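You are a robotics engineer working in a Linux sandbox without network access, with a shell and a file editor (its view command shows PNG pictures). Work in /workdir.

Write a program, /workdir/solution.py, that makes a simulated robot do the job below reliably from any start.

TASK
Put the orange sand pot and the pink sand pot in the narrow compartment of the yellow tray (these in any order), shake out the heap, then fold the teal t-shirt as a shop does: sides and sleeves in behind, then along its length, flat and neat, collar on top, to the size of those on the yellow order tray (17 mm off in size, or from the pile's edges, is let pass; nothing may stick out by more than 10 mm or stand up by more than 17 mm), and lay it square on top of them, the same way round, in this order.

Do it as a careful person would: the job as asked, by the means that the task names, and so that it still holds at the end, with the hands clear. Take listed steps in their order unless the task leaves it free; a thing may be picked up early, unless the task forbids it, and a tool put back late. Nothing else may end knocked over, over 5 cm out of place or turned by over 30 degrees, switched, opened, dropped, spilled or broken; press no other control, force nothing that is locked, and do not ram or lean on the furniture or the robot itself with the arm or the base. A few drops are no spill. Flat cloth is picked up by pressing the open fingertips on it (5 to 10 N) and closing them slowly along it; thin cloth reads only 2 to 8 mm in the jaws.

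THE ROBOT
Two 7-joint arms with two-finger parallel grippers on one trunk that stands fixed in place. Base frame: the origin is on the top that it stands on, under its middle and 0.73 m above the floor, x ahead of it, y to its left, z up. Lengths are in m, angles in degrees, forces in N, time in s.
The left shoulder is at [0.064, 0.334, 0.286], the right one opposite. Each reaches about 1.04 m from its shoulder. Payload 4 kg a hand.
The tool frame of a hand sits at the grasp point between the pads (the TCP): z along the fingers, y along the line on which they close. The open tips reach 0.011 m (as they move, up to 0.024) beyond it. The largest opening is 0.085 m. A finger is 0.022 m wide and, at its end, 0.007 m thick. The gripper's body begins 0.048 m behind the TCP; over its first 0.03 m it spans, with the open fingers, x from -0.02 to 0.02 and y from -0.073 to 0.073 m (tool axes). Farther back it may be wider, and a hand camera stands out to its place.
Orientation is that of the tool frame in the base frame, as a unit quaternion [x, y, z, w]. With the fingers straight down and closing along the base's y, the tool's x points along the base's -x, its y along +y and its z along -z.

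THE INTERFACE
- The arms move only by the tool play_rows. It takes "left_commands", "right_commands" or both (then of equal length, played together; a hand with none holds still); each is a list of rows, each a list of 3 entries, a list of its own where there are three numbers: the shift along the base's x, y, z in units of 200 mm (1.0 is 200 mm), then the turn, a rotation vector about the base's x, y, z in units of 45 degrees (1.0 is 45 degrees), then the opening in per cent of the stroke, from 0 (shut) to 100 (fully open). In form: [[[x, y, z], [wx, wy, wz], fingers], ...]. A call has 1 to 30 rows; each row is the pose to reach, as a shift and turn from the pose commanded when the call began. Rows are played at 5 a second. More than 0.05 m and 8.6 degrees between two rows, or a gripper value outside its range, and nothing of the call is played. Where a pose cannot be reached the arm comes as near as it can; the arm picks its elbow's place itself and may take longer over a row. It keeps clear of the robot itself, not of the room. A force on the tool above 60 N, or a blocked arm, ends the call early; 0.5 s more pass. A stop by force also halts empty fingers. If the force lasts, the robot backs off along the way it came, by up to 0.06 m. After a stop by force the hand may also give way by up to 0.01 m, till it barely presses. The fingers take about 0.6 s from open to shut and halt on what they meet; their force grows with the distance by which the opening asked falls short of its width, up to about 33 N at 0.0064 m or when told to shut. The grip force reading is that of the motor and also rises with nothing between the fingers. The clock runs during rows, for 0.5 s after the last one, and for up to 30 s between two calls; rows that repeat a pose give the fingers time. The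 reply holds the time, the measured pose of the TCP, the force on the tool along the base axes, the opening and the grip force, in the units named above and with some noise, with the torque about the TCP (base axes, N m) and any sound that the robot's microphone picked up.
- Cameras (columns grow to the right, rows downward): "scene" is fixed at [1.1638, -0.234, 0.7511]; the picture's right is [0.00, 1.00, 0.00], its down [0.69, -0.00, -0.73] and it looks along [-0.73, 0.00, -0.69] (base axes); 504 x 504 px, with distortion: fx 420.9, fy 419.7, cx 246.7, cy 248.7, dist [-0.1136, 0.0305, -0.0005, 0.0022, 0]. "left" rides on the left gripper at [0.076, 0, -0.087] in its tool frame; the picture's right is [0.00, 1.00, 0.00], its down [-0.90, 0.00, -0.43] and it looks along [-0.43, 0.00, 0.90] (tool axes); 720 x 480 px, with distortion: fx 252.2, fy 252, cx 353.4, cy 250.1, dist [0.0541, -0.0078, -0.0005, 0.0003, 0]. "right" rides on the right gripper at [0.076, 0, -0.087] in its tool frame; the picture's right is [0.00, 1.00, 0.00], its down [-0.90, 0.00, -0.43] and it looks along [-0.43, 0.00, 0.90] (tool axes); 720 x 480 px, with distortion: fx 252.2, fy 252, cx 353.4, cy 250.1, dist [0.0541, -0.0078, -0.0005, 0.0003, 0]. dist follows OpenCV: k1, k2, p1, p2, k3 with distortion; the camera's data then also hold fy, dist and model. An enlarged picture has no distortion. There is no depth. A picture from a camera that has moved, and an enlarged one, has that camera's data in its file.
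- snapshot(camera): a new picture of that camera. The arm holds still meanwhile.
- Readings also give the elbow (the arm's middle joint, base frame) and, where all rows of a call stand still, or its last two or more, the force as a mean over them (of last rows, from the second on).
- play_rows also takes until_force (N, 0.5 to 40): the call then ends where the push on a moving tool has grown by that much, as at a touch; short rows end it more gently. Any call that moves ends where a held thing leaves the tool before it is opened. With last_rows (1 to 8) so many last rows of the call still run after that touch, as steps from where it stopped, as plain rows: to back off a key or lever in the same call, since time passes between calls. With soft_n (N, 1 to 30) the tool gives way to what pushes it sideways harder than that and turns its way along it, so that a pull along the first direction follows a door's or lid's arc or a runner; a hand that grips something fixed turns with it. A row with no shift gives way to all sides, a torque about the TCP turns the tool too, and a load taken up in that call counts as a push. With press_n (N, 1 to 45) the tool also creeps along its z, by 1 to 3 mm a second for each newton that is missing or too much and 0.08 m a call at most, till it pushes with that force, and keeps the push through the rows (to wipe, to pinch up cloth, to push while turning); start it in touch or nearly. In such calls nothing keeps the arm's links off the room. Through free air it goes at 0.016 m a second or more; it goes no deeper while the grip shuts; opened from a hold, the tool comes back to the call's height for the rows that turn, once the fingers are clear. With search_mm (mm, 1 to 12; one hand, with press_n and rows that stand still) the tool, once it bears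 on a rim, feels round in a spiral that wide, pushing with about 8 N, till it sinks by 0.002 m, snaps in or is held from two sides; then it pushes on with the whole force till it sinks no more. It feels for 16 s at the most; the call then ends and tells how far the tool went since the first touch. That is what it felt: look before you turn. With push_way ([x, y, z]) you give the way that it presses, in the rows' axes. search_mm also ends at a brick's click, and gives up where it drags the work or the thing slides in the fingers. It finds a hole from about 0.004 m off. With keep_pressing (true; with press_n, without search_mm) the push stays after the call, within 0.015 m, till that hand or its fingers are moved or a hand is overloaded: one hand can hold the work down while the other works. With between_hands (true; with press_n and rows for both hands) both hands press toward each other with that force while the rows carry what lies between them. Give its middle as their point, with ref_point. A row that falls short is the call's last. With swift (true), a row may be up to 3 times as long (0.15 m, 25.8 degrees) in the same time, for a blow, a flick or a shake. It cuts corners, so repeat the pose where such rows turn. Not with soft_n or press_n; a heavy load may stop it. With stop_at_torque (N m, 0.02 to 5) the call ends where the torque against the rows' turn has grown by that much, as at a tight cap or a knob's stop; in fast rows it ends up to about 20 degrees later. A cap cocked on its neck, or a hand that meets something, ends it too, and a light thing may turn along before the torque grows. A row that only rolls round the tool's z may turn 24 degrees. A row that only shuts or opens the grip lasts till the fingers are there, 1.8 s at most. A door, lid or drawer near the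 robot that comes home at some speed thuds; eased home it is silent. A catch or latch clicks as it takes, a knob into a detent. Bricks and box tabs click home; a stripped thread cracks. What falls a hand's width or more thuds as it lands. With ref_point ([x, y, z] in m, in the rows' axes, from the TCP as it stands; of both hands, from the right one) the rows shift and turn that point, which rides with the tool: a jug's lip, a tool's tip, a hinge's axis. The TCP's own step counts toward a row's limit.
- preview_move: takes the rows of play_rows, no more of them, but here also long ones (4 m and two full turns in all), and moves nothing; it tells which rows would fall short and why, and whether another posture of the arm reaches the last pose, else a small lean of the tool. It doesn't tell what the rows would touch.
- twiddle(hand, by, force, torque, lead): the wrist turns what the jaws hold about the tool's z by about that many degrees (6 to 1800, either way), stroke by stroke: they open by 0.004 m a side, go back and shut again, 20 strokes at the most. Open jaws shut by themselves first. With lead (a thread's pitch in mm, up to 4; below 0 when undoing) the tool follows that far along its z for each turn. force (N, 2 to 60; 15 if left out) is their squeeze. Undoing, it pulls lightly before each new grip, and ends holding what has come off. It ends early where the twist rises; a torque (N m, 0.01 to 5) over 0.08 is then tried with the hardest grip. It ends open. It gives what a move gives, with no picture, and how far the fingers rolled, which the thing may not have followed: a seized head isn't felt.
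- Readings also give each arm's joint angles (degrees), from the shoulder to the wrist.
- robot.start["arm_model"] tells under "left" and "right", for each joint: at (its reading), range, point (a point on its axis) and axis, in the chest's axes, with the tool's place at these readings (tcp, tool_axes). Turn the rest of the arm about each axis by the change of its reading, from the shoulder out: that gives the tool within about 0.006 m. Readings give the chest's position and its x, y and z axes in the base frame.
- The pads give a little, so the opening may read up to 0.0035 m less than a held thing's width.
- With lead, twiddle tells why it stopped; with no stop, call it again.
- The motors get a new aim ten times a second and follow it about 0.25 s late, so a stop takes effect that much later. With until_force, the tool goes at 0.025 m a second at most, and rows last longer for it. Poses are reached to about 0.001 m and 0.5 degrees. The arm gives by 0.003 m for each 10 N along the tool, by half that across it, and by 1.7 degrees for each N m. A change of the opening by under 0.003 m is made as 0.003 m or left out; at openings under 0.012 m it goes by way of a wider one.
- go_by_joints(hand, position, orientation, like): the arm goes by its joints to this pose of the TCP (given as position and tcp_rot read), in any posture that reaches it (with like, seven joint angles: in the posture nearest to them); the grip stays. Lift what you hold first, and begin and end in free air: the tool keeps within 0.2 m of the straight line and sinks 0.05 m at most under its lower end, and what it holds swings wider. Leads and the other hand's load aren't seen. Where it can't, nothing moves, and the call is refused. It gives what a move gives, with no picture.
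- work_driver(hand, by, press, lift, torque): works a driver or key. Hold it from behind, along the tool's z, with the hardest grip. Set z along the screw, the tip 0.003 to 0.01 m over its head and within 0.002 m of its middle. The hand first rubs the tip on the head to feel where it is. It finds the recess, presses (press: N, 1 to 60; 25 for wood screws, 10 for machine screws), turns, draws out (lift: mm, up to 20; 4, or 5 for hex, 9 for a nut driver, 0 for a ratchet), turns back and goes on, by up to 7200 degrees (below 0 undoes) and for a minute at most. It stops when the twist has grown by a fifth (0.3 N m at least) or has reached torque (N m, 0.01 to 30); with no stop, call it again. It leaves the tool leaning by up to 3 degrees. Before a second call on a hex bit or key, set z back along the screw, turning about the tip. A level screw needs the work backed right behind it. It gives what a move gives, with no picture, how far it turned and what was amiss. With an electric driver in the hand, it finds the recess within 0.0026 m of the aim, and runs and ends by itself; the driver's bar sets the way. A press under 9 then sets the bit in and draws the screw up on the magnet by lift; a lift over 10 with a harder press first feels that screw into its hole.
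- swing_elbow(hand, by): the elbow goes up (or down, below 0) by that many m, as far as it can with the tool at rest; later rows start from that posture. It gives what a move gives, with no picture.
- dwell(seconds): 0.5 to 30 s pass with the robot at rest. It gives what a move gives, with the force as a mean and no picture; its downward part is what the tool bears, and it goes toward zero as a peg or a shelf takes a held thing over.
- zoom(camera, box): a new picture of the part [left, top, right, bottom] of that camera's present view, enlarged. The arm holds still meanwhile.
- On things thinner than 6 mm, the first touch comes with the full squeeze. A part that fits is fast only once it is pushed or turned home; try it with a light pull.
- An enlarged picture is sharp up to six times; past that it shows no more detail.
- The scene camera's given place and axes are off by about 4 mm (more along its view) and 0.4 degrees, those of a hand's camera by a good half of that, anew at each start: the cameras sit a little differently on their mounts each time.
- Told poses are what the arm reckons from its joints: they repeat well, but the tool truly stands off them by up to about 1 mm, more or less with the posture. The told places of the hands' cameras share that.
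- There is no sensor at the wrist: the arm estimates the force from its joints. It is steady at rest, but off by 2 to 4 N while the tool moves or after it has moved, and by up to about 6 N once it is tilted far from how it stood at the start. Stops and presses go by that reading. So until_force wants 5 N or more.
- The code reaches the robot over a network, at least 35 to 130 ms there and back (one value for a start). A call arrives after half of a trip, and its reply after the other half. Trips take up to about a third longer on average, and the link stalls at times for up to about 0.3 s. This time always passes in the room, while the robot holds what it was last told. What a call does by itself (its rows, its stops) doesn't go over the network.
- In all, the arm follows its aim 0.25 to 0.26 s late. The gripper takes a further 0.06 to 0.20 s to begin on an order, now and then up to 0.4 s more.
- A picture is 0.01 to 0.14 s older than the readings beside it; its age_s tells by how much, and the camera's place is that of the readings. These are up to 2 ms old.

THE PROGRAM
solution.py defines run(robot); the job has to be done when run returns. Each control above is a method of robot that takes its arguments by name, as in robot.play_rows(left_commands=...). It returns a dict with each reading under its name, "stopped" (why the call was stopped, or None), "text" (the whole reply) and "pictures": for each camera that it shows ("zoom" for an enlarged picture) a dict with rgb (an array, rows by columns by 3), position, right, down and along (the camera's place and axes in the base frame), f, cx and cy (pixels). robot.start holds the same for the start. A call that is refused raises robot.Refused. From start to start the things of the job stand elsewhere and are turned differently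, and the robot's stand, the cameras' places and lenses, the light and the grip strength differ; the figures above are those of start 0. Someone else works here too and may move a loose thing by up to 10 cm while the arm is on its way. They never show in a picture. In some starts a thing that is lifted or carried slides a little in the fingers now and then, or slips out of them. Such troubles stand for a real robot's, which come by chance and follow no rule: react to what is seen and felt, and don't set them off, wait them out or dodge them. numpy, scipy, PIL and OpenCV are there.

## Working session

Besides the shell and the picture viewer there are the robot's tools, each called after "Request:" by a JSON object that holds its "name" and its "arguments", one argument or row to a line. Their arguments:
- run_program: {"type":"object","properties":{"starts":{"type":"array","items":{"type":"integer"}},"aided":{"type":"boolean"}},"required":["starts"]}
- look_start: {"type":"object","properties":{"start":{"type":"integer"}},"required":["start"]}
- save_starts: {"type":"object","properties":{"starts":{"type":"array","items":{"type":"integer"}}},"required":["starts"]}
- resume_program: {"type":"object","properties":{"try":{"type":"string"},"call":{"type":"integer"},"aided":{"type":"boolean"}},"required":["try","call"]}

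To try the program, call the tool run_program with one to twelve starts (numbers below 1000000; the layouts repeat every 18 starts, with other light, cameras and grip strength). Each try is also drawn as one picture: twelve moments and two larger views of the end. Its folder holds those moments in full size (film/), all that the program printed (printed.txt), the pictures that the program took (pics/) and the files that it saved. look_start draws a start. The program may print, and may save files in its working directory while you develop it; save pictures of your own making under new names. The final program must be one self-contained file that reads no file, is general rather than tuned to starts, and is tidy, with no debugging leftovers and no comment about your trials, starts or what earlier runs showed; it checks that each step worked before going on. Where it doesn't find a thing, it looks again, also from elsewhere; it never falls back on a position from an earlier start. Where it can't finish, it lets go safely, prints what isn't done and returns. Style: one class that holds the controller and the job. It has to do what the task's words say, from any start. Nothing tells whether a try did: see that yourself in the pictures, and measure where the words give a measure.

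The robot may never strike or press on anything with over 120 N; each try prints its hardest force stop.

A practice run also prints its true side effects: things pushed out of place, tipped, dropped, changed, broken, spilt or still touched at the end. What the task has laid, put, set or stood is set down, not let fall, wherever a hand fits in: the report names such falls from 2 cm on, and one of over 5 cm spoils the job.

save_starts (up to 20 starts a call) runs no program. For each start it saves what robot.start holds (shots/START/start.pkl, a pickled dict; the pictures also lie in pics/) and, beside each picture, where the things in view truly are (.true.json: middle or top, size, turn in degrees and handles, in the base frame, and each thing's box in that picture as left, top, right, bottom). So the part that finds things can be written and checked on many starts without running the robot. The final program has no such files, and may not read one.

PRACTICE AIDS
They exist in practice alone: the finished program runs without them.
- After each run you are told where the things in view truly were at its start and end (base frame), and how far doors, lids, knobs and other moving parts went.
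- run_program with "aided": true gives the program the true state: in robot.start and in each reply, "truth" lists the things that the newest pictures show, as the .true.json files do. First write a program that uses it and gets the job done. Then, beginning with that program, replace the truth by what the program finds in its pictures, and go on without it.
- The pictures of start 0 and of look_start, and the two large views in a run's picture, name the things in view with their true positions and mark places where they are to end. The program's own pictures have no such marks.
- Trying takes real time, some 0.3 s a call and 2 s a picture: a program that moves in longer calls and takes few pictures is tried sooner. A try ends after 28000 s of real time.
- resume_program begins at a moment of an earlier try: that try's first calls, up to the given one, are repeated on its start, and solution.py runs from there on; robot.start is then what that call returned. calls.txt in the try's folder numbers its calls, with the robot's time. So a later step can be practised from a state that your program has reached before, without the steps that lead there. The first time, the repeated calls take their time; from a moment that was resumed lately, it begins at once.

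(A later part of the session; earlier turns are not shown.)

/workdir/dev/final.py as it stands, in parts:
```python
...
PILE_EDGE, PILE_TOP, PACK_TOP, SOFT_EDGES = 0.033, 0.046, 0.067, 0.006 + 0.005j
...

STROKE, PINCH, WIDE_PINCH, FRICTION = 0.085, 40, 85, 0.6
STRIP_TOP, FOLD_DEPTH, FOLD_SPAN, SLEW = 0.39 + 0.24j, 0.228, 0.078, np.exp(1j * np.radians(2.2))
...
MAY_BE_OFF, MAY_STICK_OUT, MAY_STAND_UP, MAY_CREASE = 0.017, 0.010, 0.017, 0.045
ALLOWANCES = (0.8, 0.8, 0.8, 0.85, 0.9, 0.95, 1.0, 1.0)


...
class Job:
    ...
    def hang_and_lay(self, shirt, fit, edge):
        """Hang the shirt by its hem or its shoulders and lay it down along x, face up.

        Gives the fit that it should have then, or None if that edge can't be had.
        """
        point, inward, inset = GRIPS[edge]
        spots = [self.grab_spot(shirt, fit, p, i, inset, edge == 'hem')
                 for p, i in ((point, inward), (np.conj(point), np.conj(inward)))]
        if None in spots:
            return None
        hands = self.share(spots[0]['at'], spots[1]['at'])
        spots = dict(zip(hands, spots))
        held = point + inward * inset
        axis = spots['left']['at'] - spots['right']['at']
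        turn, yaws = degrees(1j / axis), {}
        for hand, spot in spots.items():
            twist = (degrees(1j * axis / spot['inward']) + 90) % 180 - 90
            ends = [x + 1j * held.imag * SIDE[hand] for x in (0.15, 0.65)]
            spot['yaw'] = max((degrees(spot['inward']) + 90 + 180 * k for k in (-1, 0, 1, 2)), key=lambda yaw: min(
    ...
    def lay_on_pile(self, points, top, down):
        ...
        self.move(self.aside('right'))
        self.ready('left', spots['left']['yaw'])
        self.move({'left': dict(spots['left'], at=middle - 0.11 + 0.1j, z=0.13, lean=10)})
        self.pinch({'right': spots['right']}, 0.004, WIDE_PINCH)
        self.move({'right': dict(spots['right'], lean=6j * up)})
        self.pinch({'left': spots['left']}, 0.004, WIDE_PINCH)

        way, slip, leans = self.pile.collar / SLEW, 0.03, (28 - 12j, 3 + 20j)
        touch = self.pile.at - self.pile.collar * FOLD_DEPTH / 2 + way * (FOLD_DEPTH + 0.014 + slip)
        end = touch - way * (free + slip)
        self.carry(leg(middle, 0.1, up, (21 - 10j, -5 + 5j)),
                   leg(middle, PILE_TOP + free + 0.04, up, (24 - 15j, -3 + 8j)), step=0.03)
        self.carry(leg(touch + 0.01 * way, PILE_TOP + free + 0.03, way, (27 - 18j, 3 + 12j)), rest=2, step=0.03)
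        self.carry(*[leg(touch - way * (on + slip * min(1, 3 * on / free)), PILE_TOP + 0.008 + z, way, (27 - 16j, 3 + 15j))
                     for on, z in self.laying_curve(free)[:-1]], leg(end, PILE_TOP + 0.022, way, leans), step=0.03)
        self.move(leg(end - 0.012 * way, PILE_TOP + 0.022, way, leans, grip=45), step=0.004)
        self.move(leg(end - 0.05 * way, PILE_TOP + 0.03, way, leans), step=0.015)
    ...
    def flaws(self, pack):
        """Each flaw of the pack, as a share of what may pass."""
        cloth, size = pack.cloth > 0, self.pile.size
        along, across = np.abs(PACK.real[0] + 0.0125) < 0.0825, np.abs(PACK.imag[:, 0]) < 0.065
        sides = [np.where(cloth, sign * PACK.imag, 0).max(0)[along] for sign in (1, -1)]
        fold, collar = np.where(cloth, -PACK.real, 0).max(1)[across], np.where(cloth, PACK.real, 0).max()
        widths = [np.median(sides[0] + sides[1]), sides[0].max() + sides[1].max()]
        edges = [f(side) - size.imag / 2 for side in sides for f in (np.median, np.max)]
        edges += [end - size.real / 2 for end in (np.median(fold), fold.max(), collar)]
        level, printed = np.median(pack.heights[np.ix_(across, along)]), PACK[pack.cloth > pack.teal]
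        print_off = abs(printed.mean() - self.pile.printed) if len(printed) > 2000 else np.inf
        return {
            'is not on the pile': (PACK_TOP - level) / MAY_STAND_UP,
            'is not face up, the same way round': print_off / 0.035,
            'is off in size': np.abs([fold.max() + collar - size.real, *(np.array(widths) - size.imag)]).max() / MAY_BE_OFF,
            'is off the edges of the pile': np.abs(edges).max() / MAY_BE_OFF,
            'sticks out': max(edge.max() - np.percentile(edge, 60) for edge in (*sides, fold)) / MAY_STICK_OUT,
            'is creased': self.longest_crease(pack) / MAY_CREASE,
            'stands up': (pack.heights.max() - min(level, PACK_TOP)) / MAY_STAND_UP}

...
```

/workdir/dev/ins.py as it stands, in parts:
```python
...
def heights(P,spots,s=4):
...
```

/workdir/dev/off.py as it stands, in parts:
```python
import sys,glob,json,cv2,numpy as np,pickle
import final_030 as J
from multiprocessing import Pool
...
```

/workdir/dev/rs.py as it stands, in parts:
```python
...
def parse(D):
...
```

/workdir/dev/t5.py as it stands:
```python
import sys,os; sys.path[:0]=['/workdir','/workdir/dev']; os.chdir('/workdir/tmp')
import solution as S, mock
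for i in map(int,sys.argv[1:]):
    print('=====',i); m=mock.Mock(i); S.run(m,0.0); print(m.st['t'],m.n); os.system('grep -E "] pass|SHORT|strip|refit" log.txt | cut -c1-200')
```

View /tmp/m.png

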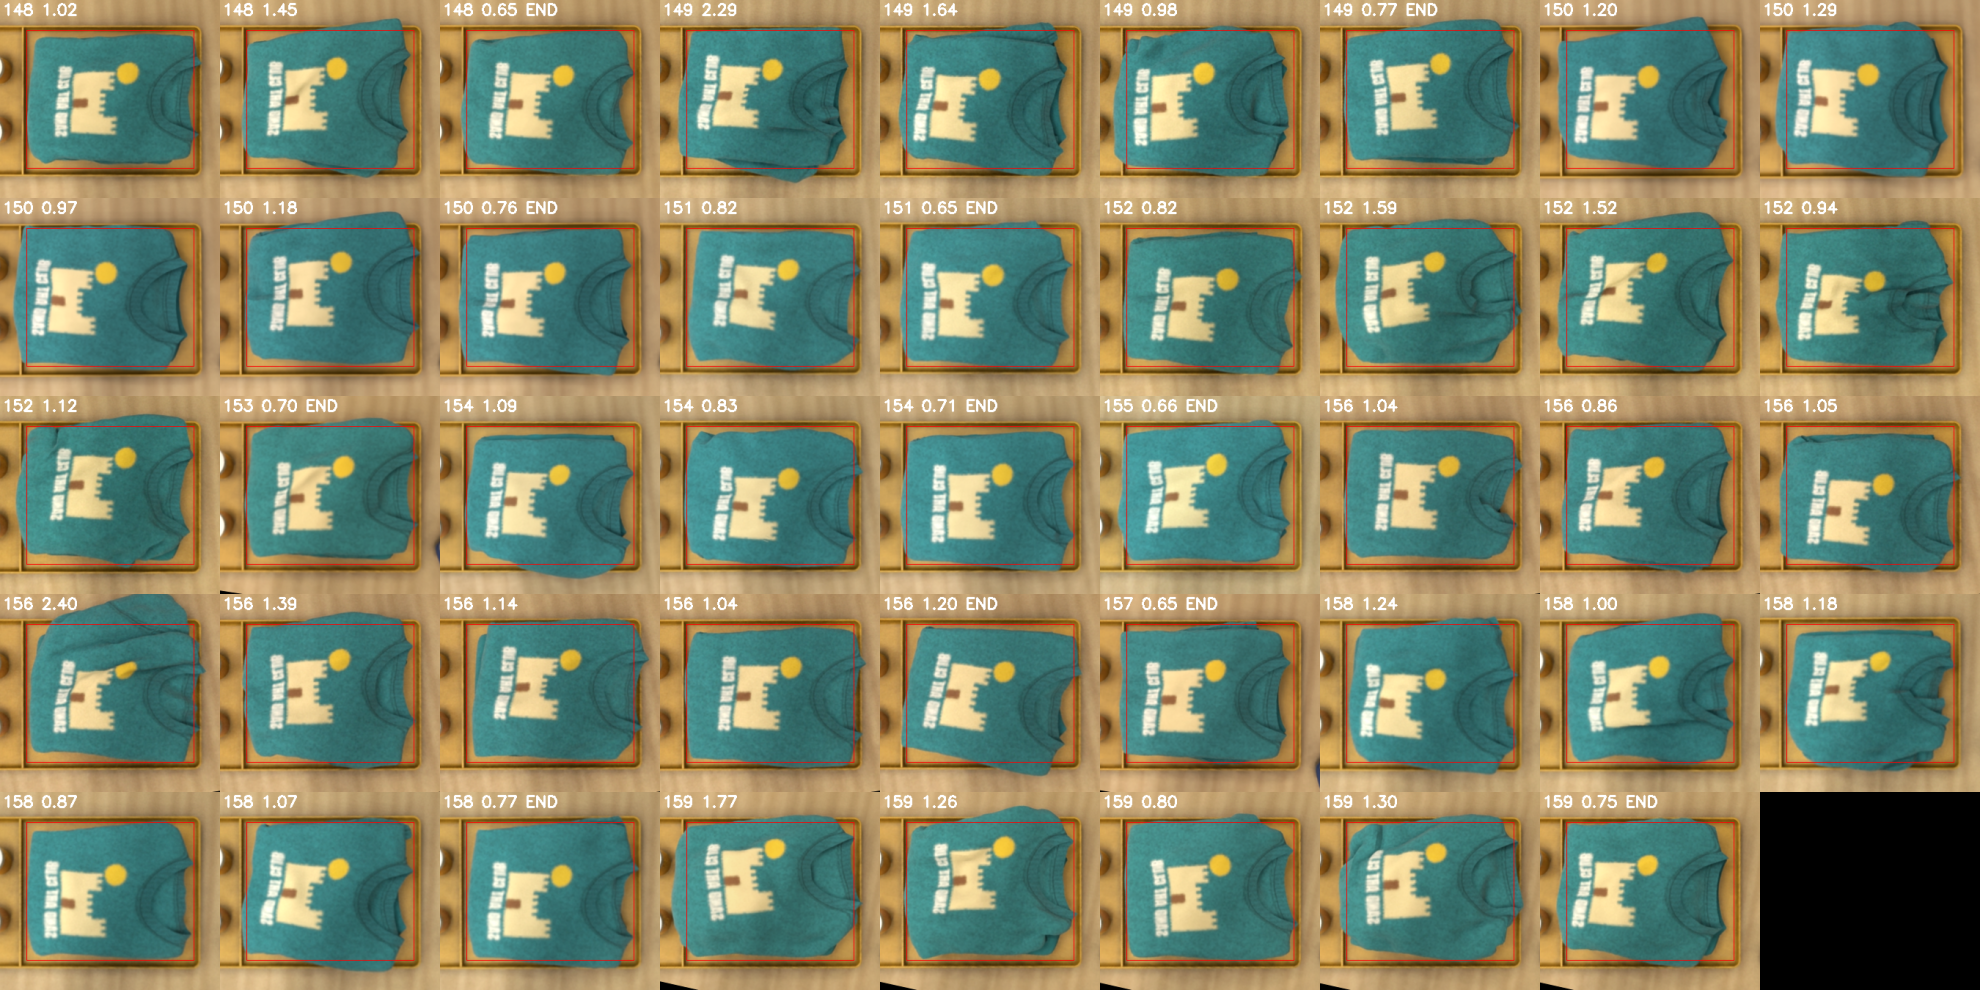

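```bash
cd /workdir/dev; cat > rg.py <<'EOF'
import glob,numpy as np
from rs import parse
X=[]
for R in ('028','029'):
  for D in glob.glob(f'/workdir/runs/{R}_start*'):
    for k,v in parse(D)[1]:
        if k=='survey' and v['flaws']['is not on the pile']<1 and v['truth'].get('top_z',0)>0.06:
            lev=67-17*v['flaws']['is not on the pile']; top=min(lev,67)+17*v['flaws']['stands up']; X.append((lev,top,v['truth']['top_z']*1e3))
X=np.array(X); A=np.c_[X[:,:2],np.ones(len(X))]; c=np.linalg.lstsq(A,X[:,2],rcond=None)[0]
print(len(X),X.mean(0),c,(A@c-X[:,2]).std())
for w in (0,0.5,0.7,1):
    e=X[:,1]-w*(X[:,0]-70)-X[:,2]; print(w,e.mean().round(1),e.std().round(1),e.min().round(1))
print(np.sort(X[:,2])[-12:])
EOF
python3 rg.py; grep -n "def spread" -A 36 final.py; grep -n "def put_shirt" -A 20 final.py
```

```text
88 [69.33556818 78.83625    79.30681818] [-0.45495455  0.65521691 59.19650582] 1.7490394196483554
0 -0.5 3.0 -10.0
0.5 -0.1 2.1 -7.5
0.7 -0.0 1.9 -6.5
1 0.2 2.0 -5.0
[82. 82. 82. 82. 84. 84. 84. 84. 84. 84. 84. 85.]
553:    def spread(self, shaken):
554-        """Work the shirt until it lies open. Gives what is seen of it, and its fit."""
555-        expected, passes = None, []
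556-        for attempt in range(20):
557-            shirt = self.see_shirt()
558-            score, fit = self.best_fit(shirt, [expected], 1) if expected else (0, None)
559-            if score < 0.8:
560-                score, fit = self.fit_outline(shirt)
561-            leeway = 0.02 + 0.006 * passes.count('shoulders')
562-            if passes[-1:] == ['shoulders'] and score > 0.85 and self.lies_open(shirt, fit, leeway):
563-                return shirt, fit
564-            known = score > 0.8 + 0.06 * (len(fit) > 3) and len(passes) < 6
565-            edges = ['shoulders'] if passes[-1:] == ['hem'] and shirt.printed is not None else ['hem', 'shoulders']
566-            expected = None
567-            try:
568-                for edge in edges if known else ():
569-                    expected = self.hang_and_lay(shirt, fit, edge)
570-                    if expected:
571-                        passes.append(edge)
572-                        break
573-                else:
574-                    if not (known and 'sleeves' not in passes and self.take_sleeves(shirt, fit)):
575-                        passes, known = [], False
576-                        self.take_ends(shirt, shaken)
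577-                    passes += ['sleeves'] * known
578-                    self.shake_out()
579-                shaken = not expected
580-            except Slipped as trouble:
581-                print(f'Trying again: {trouble}.')
582-                shaken = False
583-                self.let_go()
584-        raise Failed('the t-shirt would not lie open')
585-
586-    def let_go(self):
587-        """Open the hands. Cloth that hangs from them is first lowered onto the middle of the table."""
588-        shut = [hand for hand in SIDE if self.grip[hand] == 0]
589-        poses = {hand: self.pose(hand) for hand in shut if self.holds(hand)}
914:    def put_shirt(self):
915-        """Fold the shirt onto the pile; take it back and fold it anew until it passes with a margin."""
916-        for attempt, allowance in enumerate(ALLOWANCES):
917-            try:
918-                shaken = attempt > 0 and self.take_back()
919-                self.fold_sides(*self.spread(shaken))
920-                self.see_tray()
921-                self.lay_on_pile(*self.see_strip())
922-                faults = ['the folded t-shirt ' + flaw for flaw, share in self.smooth().items() if share > allowance]
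923-            except (Slipped, self.robot.Refused) as trouble:
924-                faults = [str(trouble)]
925-                self.let_go()
926-            if not faults:
927-                return
928-            print(f'Not good enough: {"; ".join(faults)}.')
929-        raise Failed('; '.join(faults))
930-
931-    def run(self):
932-        steps = {'putting the sand pots in the narrow compartment': self.put_pots,
933-                 'folding the t-shirt onto the pile': self.put_shirt}
934-        try:
```

```bash
cd /workdir/dev; python3 - <<'EOF'
s=open('final.py').read()
def rep(a,b):
    global s
    assert s.count(a)==1,(s.count(a),a); s=s.replace(a,b)
rep("ALLOWANCES = (0.8, 0.8, 0.8, 0.85, 0.9, 0.95, 1.0, 1.0)\n","TIME_ALLOWED, TIME_TO_SPREAD = 5000, 250\n")
rep('''        if None in spots:
            return None
''','''        if None in spots or abs(spots[0]['at'] - spots[1]['at']) < ROOM_FOR_HANDS:
            return None
''')
rep("STROKE, PINCH, WIDE_PINCH, FRICTION = 0.085, 40, 85, 0.6","STROKE, PINCH, WIDE_PINCH, FRICTION, ROOM_FOR_HANDS = 0.085, 40, 85, 0.6, 0.17")
rep('''        """Work the shirt until it lies open. Gives what is seen of it, and its fit."""
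        expected, passes = None, []
''','''        """Work the shirt until it lies open; after a mishap, take it elsewhere. Gives what is seen of it, and its fit."""
        expected, passes, mishap = None, [], False
''')
rep('''            known = score > 0.8 + 0.06 * (len(fit) > 3) and len(passes) < 6
''','''            if self.now['t'] > TIME_ALLOWED:
                break
            known = score > 0.8 + 0.06 * (len(fit) > 3) and len(passes) < 6 and not mishap
''')
rep('''                shaken = not expected
            except Slipped as trouble:
                print(f'Trying again: {trouble}.')
                shaken = False
''','''                shaken, mishap = not expected, False
            except Slipped as trouble:
                print(f'Trying again: {trouble}.')
                shaken, mishap = mishap and not shaken, True
''')
rep("FOLD_DEPTH + 0.014 + slip","FOLD_DEPTH + 0.017 + slip")
rep("(pack.heights.max() - min(level, PACK_TOP)) / MAY_STAND_UP}","(pack.heights.max() - min(level - 0.003, PACK_TOP + 0.004)) / MAY_STAND_UP}")
rep('''until it passes with a margin."""
        for attempt, allowance in enumerate(ALLOWANCES):
''','''until it passes, at first with a margin."""
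        for attempt in range(12):
''')
rep('''                faults = ['the folded t-shirt ' + flaw''','''                allowance = np.interp(self.now['t'] / TIME_ALLOWED, (0.4, 0.7), (0.9, 1.0))
                faults = ['the folded t-shirt ' + flaw''')
rep('''            print(f'Not good enough: {"; ".join(faults)}.')
''','''            if self.now['t'] > TIME_ALLOWED - TIME_TO_SPREAD:
                break
            print(f'Trying again: {"; ".join(faults)}.')
''')
open('final.py','w').write(s)
EOF
diff final_030.py final.py; awk 'length>125{print FILENAME": "FNR": "length}' final.py
sed -i 's/^ALLOWANCES.*/TIME_ALLOWED = 560/' dry2.py; cat final.py wrap.py dry2.py > ../solution.py; python3 t5.py 0 1 7 | grep -v "'wall'\|] strip\|] pass\|q7left\|q7right\|'arms'" | cut -c1-200
sed 's/TIME_ALLOWED, TIME_TO_SPREAD = 5000, 250/TIME_ALLOWED, TIME_TO_SPREAD = 1250, 250/' final.py > ../solution.py; diff final.py ../solution.py; sed 's/final_030/final/' off.py > off2.py
```

```text
35c35
< STROKE, PINCH, WIDE_PINCH, FRICTION = 0.085, 40, 85, 0.6
---
> STROKE, PINCH, WIDE_PINCH, FRICTION, ROOM_FOR_HANDS = 0.085, 40, 85, 0.6, 0.17
40c40
< ALLOWANCES = (0.8, 0.8, 0.8, 0.85, 0.9, 0.95, 1.0, 1.0)
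---
> TIME_ALLOWED, TIME_TO_SPREAD = 5000, 250
511c511
<         if None in spots:
---
>         if None in spots or abs(spots[0]['at'] - spots[1]['at']) < ROOM_FOR_HANDS:
554,555c554,555
<         """Work the shirt until it lies open. Gives what is seen of it, and its fit."""
<         expected, passes = None, []
---
>         """Work the shirt until it lies open; after a mishap, take it elsewhere. Gives what is seen of it, and its fit."""
>         expected, passes, mishap = None, [], False
564c564,566
<             known = score > 0.8 + 0.06 * (len(fit) > 3) and len(passes) < 6
---
>             if self.now['t'] > TIME_ALLOWED:
>                 break
>             known = score > 0.8 + 0.06 * (len(fit) > 3) and len(passes) < 6 and not mishap
579c581
<                 shaken = not expected
---
>                 shaken, mishap = not expected, False
582c584
<                 shaken = False
---
>                 shaken, mishap = mishap and not shaken, True
808c810
<         touch = self.pile.at - self.pile.collar * FOLD_DEPTH / 2 + way * (FOLD_DEPTH + 0.014 + slip)
---
>         touch = self.pile.at - self.pile.collar * FOLD_DEPTH / 2 + way * (FOLD_DEPTH + 0.017 + slip)
864c866
<             'stands up': (pack.heights.max() - min(level, PACK_TOP)) / MAY_STAND_UP}
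---
>             'stands up': (pack.heights.max() - min(level - 0.003, PACK_TOP + 0.004)) / MAY_STAND_UP}
915,916c917,918
<         """Fold the shirt onto the pile; take it back and fold it anew until it passes with a margin."""
<         for attempt, allowance in enumerate(ALLOWANCES):
---
>         """Fold the shirt onto the pile; take it back and fold it anew until it passes, at first with a margin."""
>         for attempt in range(12):
921a924
>                 allowance = np.interp(self.now['t'] / TIME_ALLOWED, (0.4, 0.7), (0.9, 1.0))
928c931,933
<             print(f'Not good enough: {"; ".join(faults)}.')
---
>             if self.now['t'] > TIME_ALLOWED - TIME_TO_SPREAD:
>                 break
>             print(f'Trying again: {"; ".join(faults)}.')
===== 0
Trying again: the folded t-shirt stands up.
Not done: folding the t-shirt onto the pile (the folded t-shirt stands up).
426.9999999999999 263
===== 1
Trying again: the folded t-shirt stands up.
Not done: folding the t-shirt onto the pile (the folded t-shirt stands up).
423.0 263
===== 7
Trying again: the folded t-shirt stands up.
Not done: folding the t-shirt onto the pile (the folded t-shirt stands up).
421.59999999999997 263
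40c40
< TIME_ALLOWED, TIME_TO_SPREAD = 5000, 250
---
> TIME_ALLOWED, TIME_TO_SPREAD = 1250, 250
```

```bash
cd /workdir/dev; sed 's/TIME_ALLOWED, TIME_TO_SPREAD = 5000, 250/TIME_ALLOWED, TIME_TO_SPREAD = 1300, 250/' final.py > ../solution.py; diff final.py ../solution.py
```

```text
40c40
< TIME_ALLOWED, TIME_TO_SPREAD = 5000, 250
---
> TIME_ALLOWED, TIME_TO_SPREAD = 1300, 250
```

Request:
{"name": "run_program", "arguments": {
  "starts": [160,161,162]
}}

```text
start 160: the program ran to its end; ended at 724 s after 330 calls; force stops 0; side effects: none; picture: runs/031_start160/film.png
truly, at the start (base frame, m): orange sand pot middle [0.5, -0.282, 0.022], turned 5.0 degrees; narrow compartment of the yellow tray top [0.721, -0.29, 0.004], turned -5.0 degrees; pink sand pot middle [0.505, -0.157, 0.022], turned -7.0 degrees; teal t-shirt middle [0.235, -0.159, 0.032], its own corners (two of the hem, then the upper outer ends) [[0.239, -0.238, 0.001], [0.23, -0.166, 0.001], [0.333, -0.11, 0.001], [0.158, -0.214, 0.001]], the middle of its top edge [0.257, -0.075, 0.005], 20% lying open; folded teal t-shirt middle [0.737, -0.113, 0.035], turned -4.0 degrees
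truly, at the end (base frame, m): orange sand pot middle [0.769, -0.295, 0.026], turned 5.0 degrees; narrow compartment of the yellow tray top [0.721, -0.29, 0.004], turned -5.0 degrees; pink sand pot middle [0.679, -0.288, 0.026], turned -7.0 degrees; teal t-shirt middle [0.737, -0.117, 0.058], its own corners (two of the hem, then the upper outer ends) [[0.683, -0.005, 0.055], [0.815, -0.011, 0.051], [0.697, -0.085, 0.063], [0.772, -0.082, 0.053]], the middle of its top edge [0.739, -0.008, 0.047], 27% lying open; batik mat middle [0.692, 0.18, 0.024], its own corners [[0.651, 0.261, 0.001], [0.79, 0.179, 0.003], [0.74, 0.238, 0.024], [0.624, 0.122, 0.001]], 22% lying open; yellow order tray middle [0.732, -0.155, 0.008], turned -5.0 degrees
Trying again: the folded t-shirt is off the edges of the pile.
Done: the sand pots are in the narrow compartment, and the t-shirt lies folded on the pile.

start 161: the program ran to its end; ended at 1326 s after 581 calls; force stops 0; side effects: none; picture: runs/031_start161/film.png
truly, at the start (base frame, m): orange sand pot middle [0.522, -0.239, 0.022], turned 7.0 degrees; narrow compartment of the yellow tray top [0.739, -0.309, 0.004], turned -6.0 degrees; pink sand pot middle [0.509, -0.163, 0.022], turned 10.0 degrees; teal t-shirt middle [0.253, -0.165, 0.032], its own corners (two of the hem, then the upper outer ends) [[0.249, -0.086, 0.001], [0.258, -0.158, 0.001], [0.155, -0.214, 0.001], [0.33, -0.11, 0.001]], the middle of its top edge [0.231, -0.249, 0.005], 20% lying open; batik mat middle [0.692, 0.18, 0.024], its own corners [[0.651, 0.261, 0.001], [0.789, 0.179, 0.003], [0.74, 0.238, 0.024], [0.624, 0.122, 0.001]], 22% lying open
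truly, at the end (base frame, m): orange sand pot middle [0.788, -0.31, 0.026], turned -9.0 degrees; narrow compartment of the yellow tray top [0.739, -0.309, 0.004], turned -6.0 degrees; pink sand pot middle [0.697, -0.303, 0.026], turned 10.0 degrees; teal t-shirt middle [0.754, -0.142, 0.059], its own corners (two of the hem, then the upper outer ends) [[0.739, -0.04, 0.05], [0.8, -0.062, 0.053], [0.71, -0.099, 0.067], [0.81, -0.101, 0.057]], the middle of its top edge [0.77, -0.038, 0.047], 26% lying open; batik mat middle [0.693, 0.179, 0.022], its own corners [[0.651, 0.261, 0.001], [0.79, 0.179, 0.003], [0.739, 0.234, 0.025], [0.627, 0.119, 0.001]], 22% lying open; yellow order tray middle [0.752, -0.175, 0.008], turned -6.0 degrees
Trying again: the folded t-shirt is creased; the folded t-shirt stands up.
Trying again: the cloth slipped or caught on the way.
Trying again: the folded t-shirt is creased.
Done: the sand pots are in the narrow compartment, and the t-shirt lies folded on the pile.

start 162: the program ran to its end; ended at 1281 s after 567 calls; force stops 0; side effects: none; picture: runs/031_start162/film.png
truly, at the start (base frame, m): orange sand pot middle [0.52, -0.274, 0.022], turned -11.0 degrees; narrow compartment of the yellow tray top [0.73, -0.289, 0.004], turned -13.0 degrees; pink sand pot middle [0.506, -0.153, 0.022], turned -1.0 degrees; teal t-shirt middle [0.235, -0.159, 0.032], its own corners (two of the hem, then the upper outer ends) [[0.239, -0.238, 0.001], [0.23, -0.166, 0.001], [0.333, -0.11, 0.001], [0.158, -0.214, 0.001]], the middle of its top edge [0.257, -0.075, 0.005], 20% lying open; batik mat middle [0.692, 0.18, 0.024], its own corners [[0.651, 0.261, 0.001], [0.789, 0.179, 0.003], [0.74, 0.238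, 0.024], [0.624, 0.122, 0.001]], 22% lying open
truly, at the end (base frame, m): orange sand pot middle [0.773, -0.301, 0.026], turned -8.0 degrees; narrow compartment of the yellow tray top [0.73, -0.288, 0.004], turned -13.0 degrees; pink sand pot middle [0.685, -0.28, 0.026], turned -1.0 degrees; teal t-shirt middle [0.774, -0.123, 0.058], its own corners (two of the hem, then the upper outer ends) [[0.723, -0.011, 0.051], [0.851, -0.057, 0.05], [0.764, -0.057, 0.062], [0.795, -0.089, 0.054]], the middle of its top edge [0.825, -0.02, 0.047], 28% lying open; batik mat middle [0.693, 0.179, 0.023], its own corners [[0.651, 0.261, 0.001], [0.79, 0.179, 0.003], [0.739, 0.235, 0.025], [0.628, 0.118, 0.001]], 22% lying open
Trying again: the folded t-shirt is off in size; the folded t-shirt sticks out.
Trying again: the folded t-shirt sticks out.
Trying again: the cloth slipped or caught on the way.
Not done: folding the t-shirt onto the pile (the folded t-shirt sticks out).
```

```bash
cd /workdir/dev; cp final.py ../solution.py; python3 -c "import ast;ast.parse(open('../solution.py').read())"; grep -n "TIME_ALLOWED, " ../solution.py; diff ../runs/031_start160/solution.py ../solution.py; timeout 60 python3 off2.py 031
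```

```text
40:TIME_ALLOWED, TIME_TO_SPREAD = 5000, 250
924:                allowance = np.interp(self.now['t'] / TIME_ALLOWED, (0.4, 0.7), (0.9, 1.0))
40c40
< TIME_ALLOWED, TIME_TO_SPREAD = 1300, 250
---
> TIME_ALLOWED, TIME_TO_SPREAD = 5000, 250
160 W 180 184 170 | med 194 box 205 near 85 88 far 110 117 fold 122 col 114 lev 75 top 85 pile 191 pr -49 -3 | -0.47  0.25  0.82  1.26  0.60  0.02  0.82 2 
160 W 176 176 180 | med 182 box 191 near 92 98 far 90 93 fold 115 col 121 lev 75 top 81 pile 191 pr -35 5 | -0.47  0.25  0.55  0.34  0.40  0.02  0.59 2 END
161 W 170 172 156 | med 181 box 194 near 85 88 far 96 106 fold 113 col 118 lev 79 top 92 pile 190 pr -35 0 | -0.71  0.16  0.53  0.65  0.50  1.91  1.24 2 
161 W 168 168 172 | med 185 box 199 near 88 95 far 97 104 fold 104 col 124 lev 72 top 82 pile 190 pr -28 -10 | -0.29  0.41  0.51  0.68  0.60  2.42  0.76 2 
161 W 172 164 156 | med 180 box 194 near 90 95 far 90 99 fold 115 col 114 lev 75 top 81 pile 190 pr -42 9 | -0.47  0.31  0.57  0.29  0.70  0.00  0.59 1 END
162 W 174 174 184 | med 187 box 207 near 89 98 far 98 109 fold 117 col 114 lev 70 top 81 pile 189 pr -33 -8 | -0.18  0.24  1.07  0.86  0.90  0.00  0.82 2 
162 W 172 172 164 | med 183 box 203 near 86 95 far 96 108 fold 117 col 113 lev 70 top 81 pile 189 pr -34 -6 | -0.18  0.21  0.83  0.80  0.96  0.00  0.82 3 
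162 W 170 176 170 | med 182 box 199 near 87 89 far 97 110 fold 113 col 122 lev 70 top 79 pile 189 pr -30 -12 | -0.18  0.37  0.60  0.92  1.00  0.18  0.71 1 END
```

View /tmp/m.png

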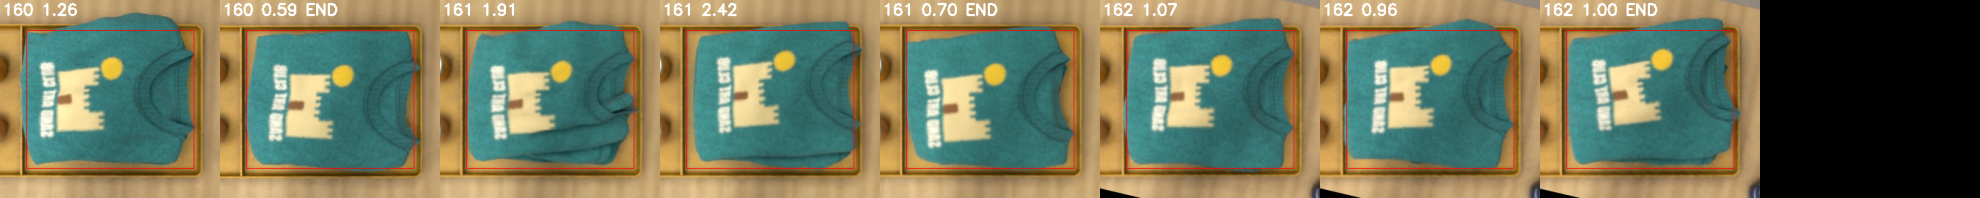

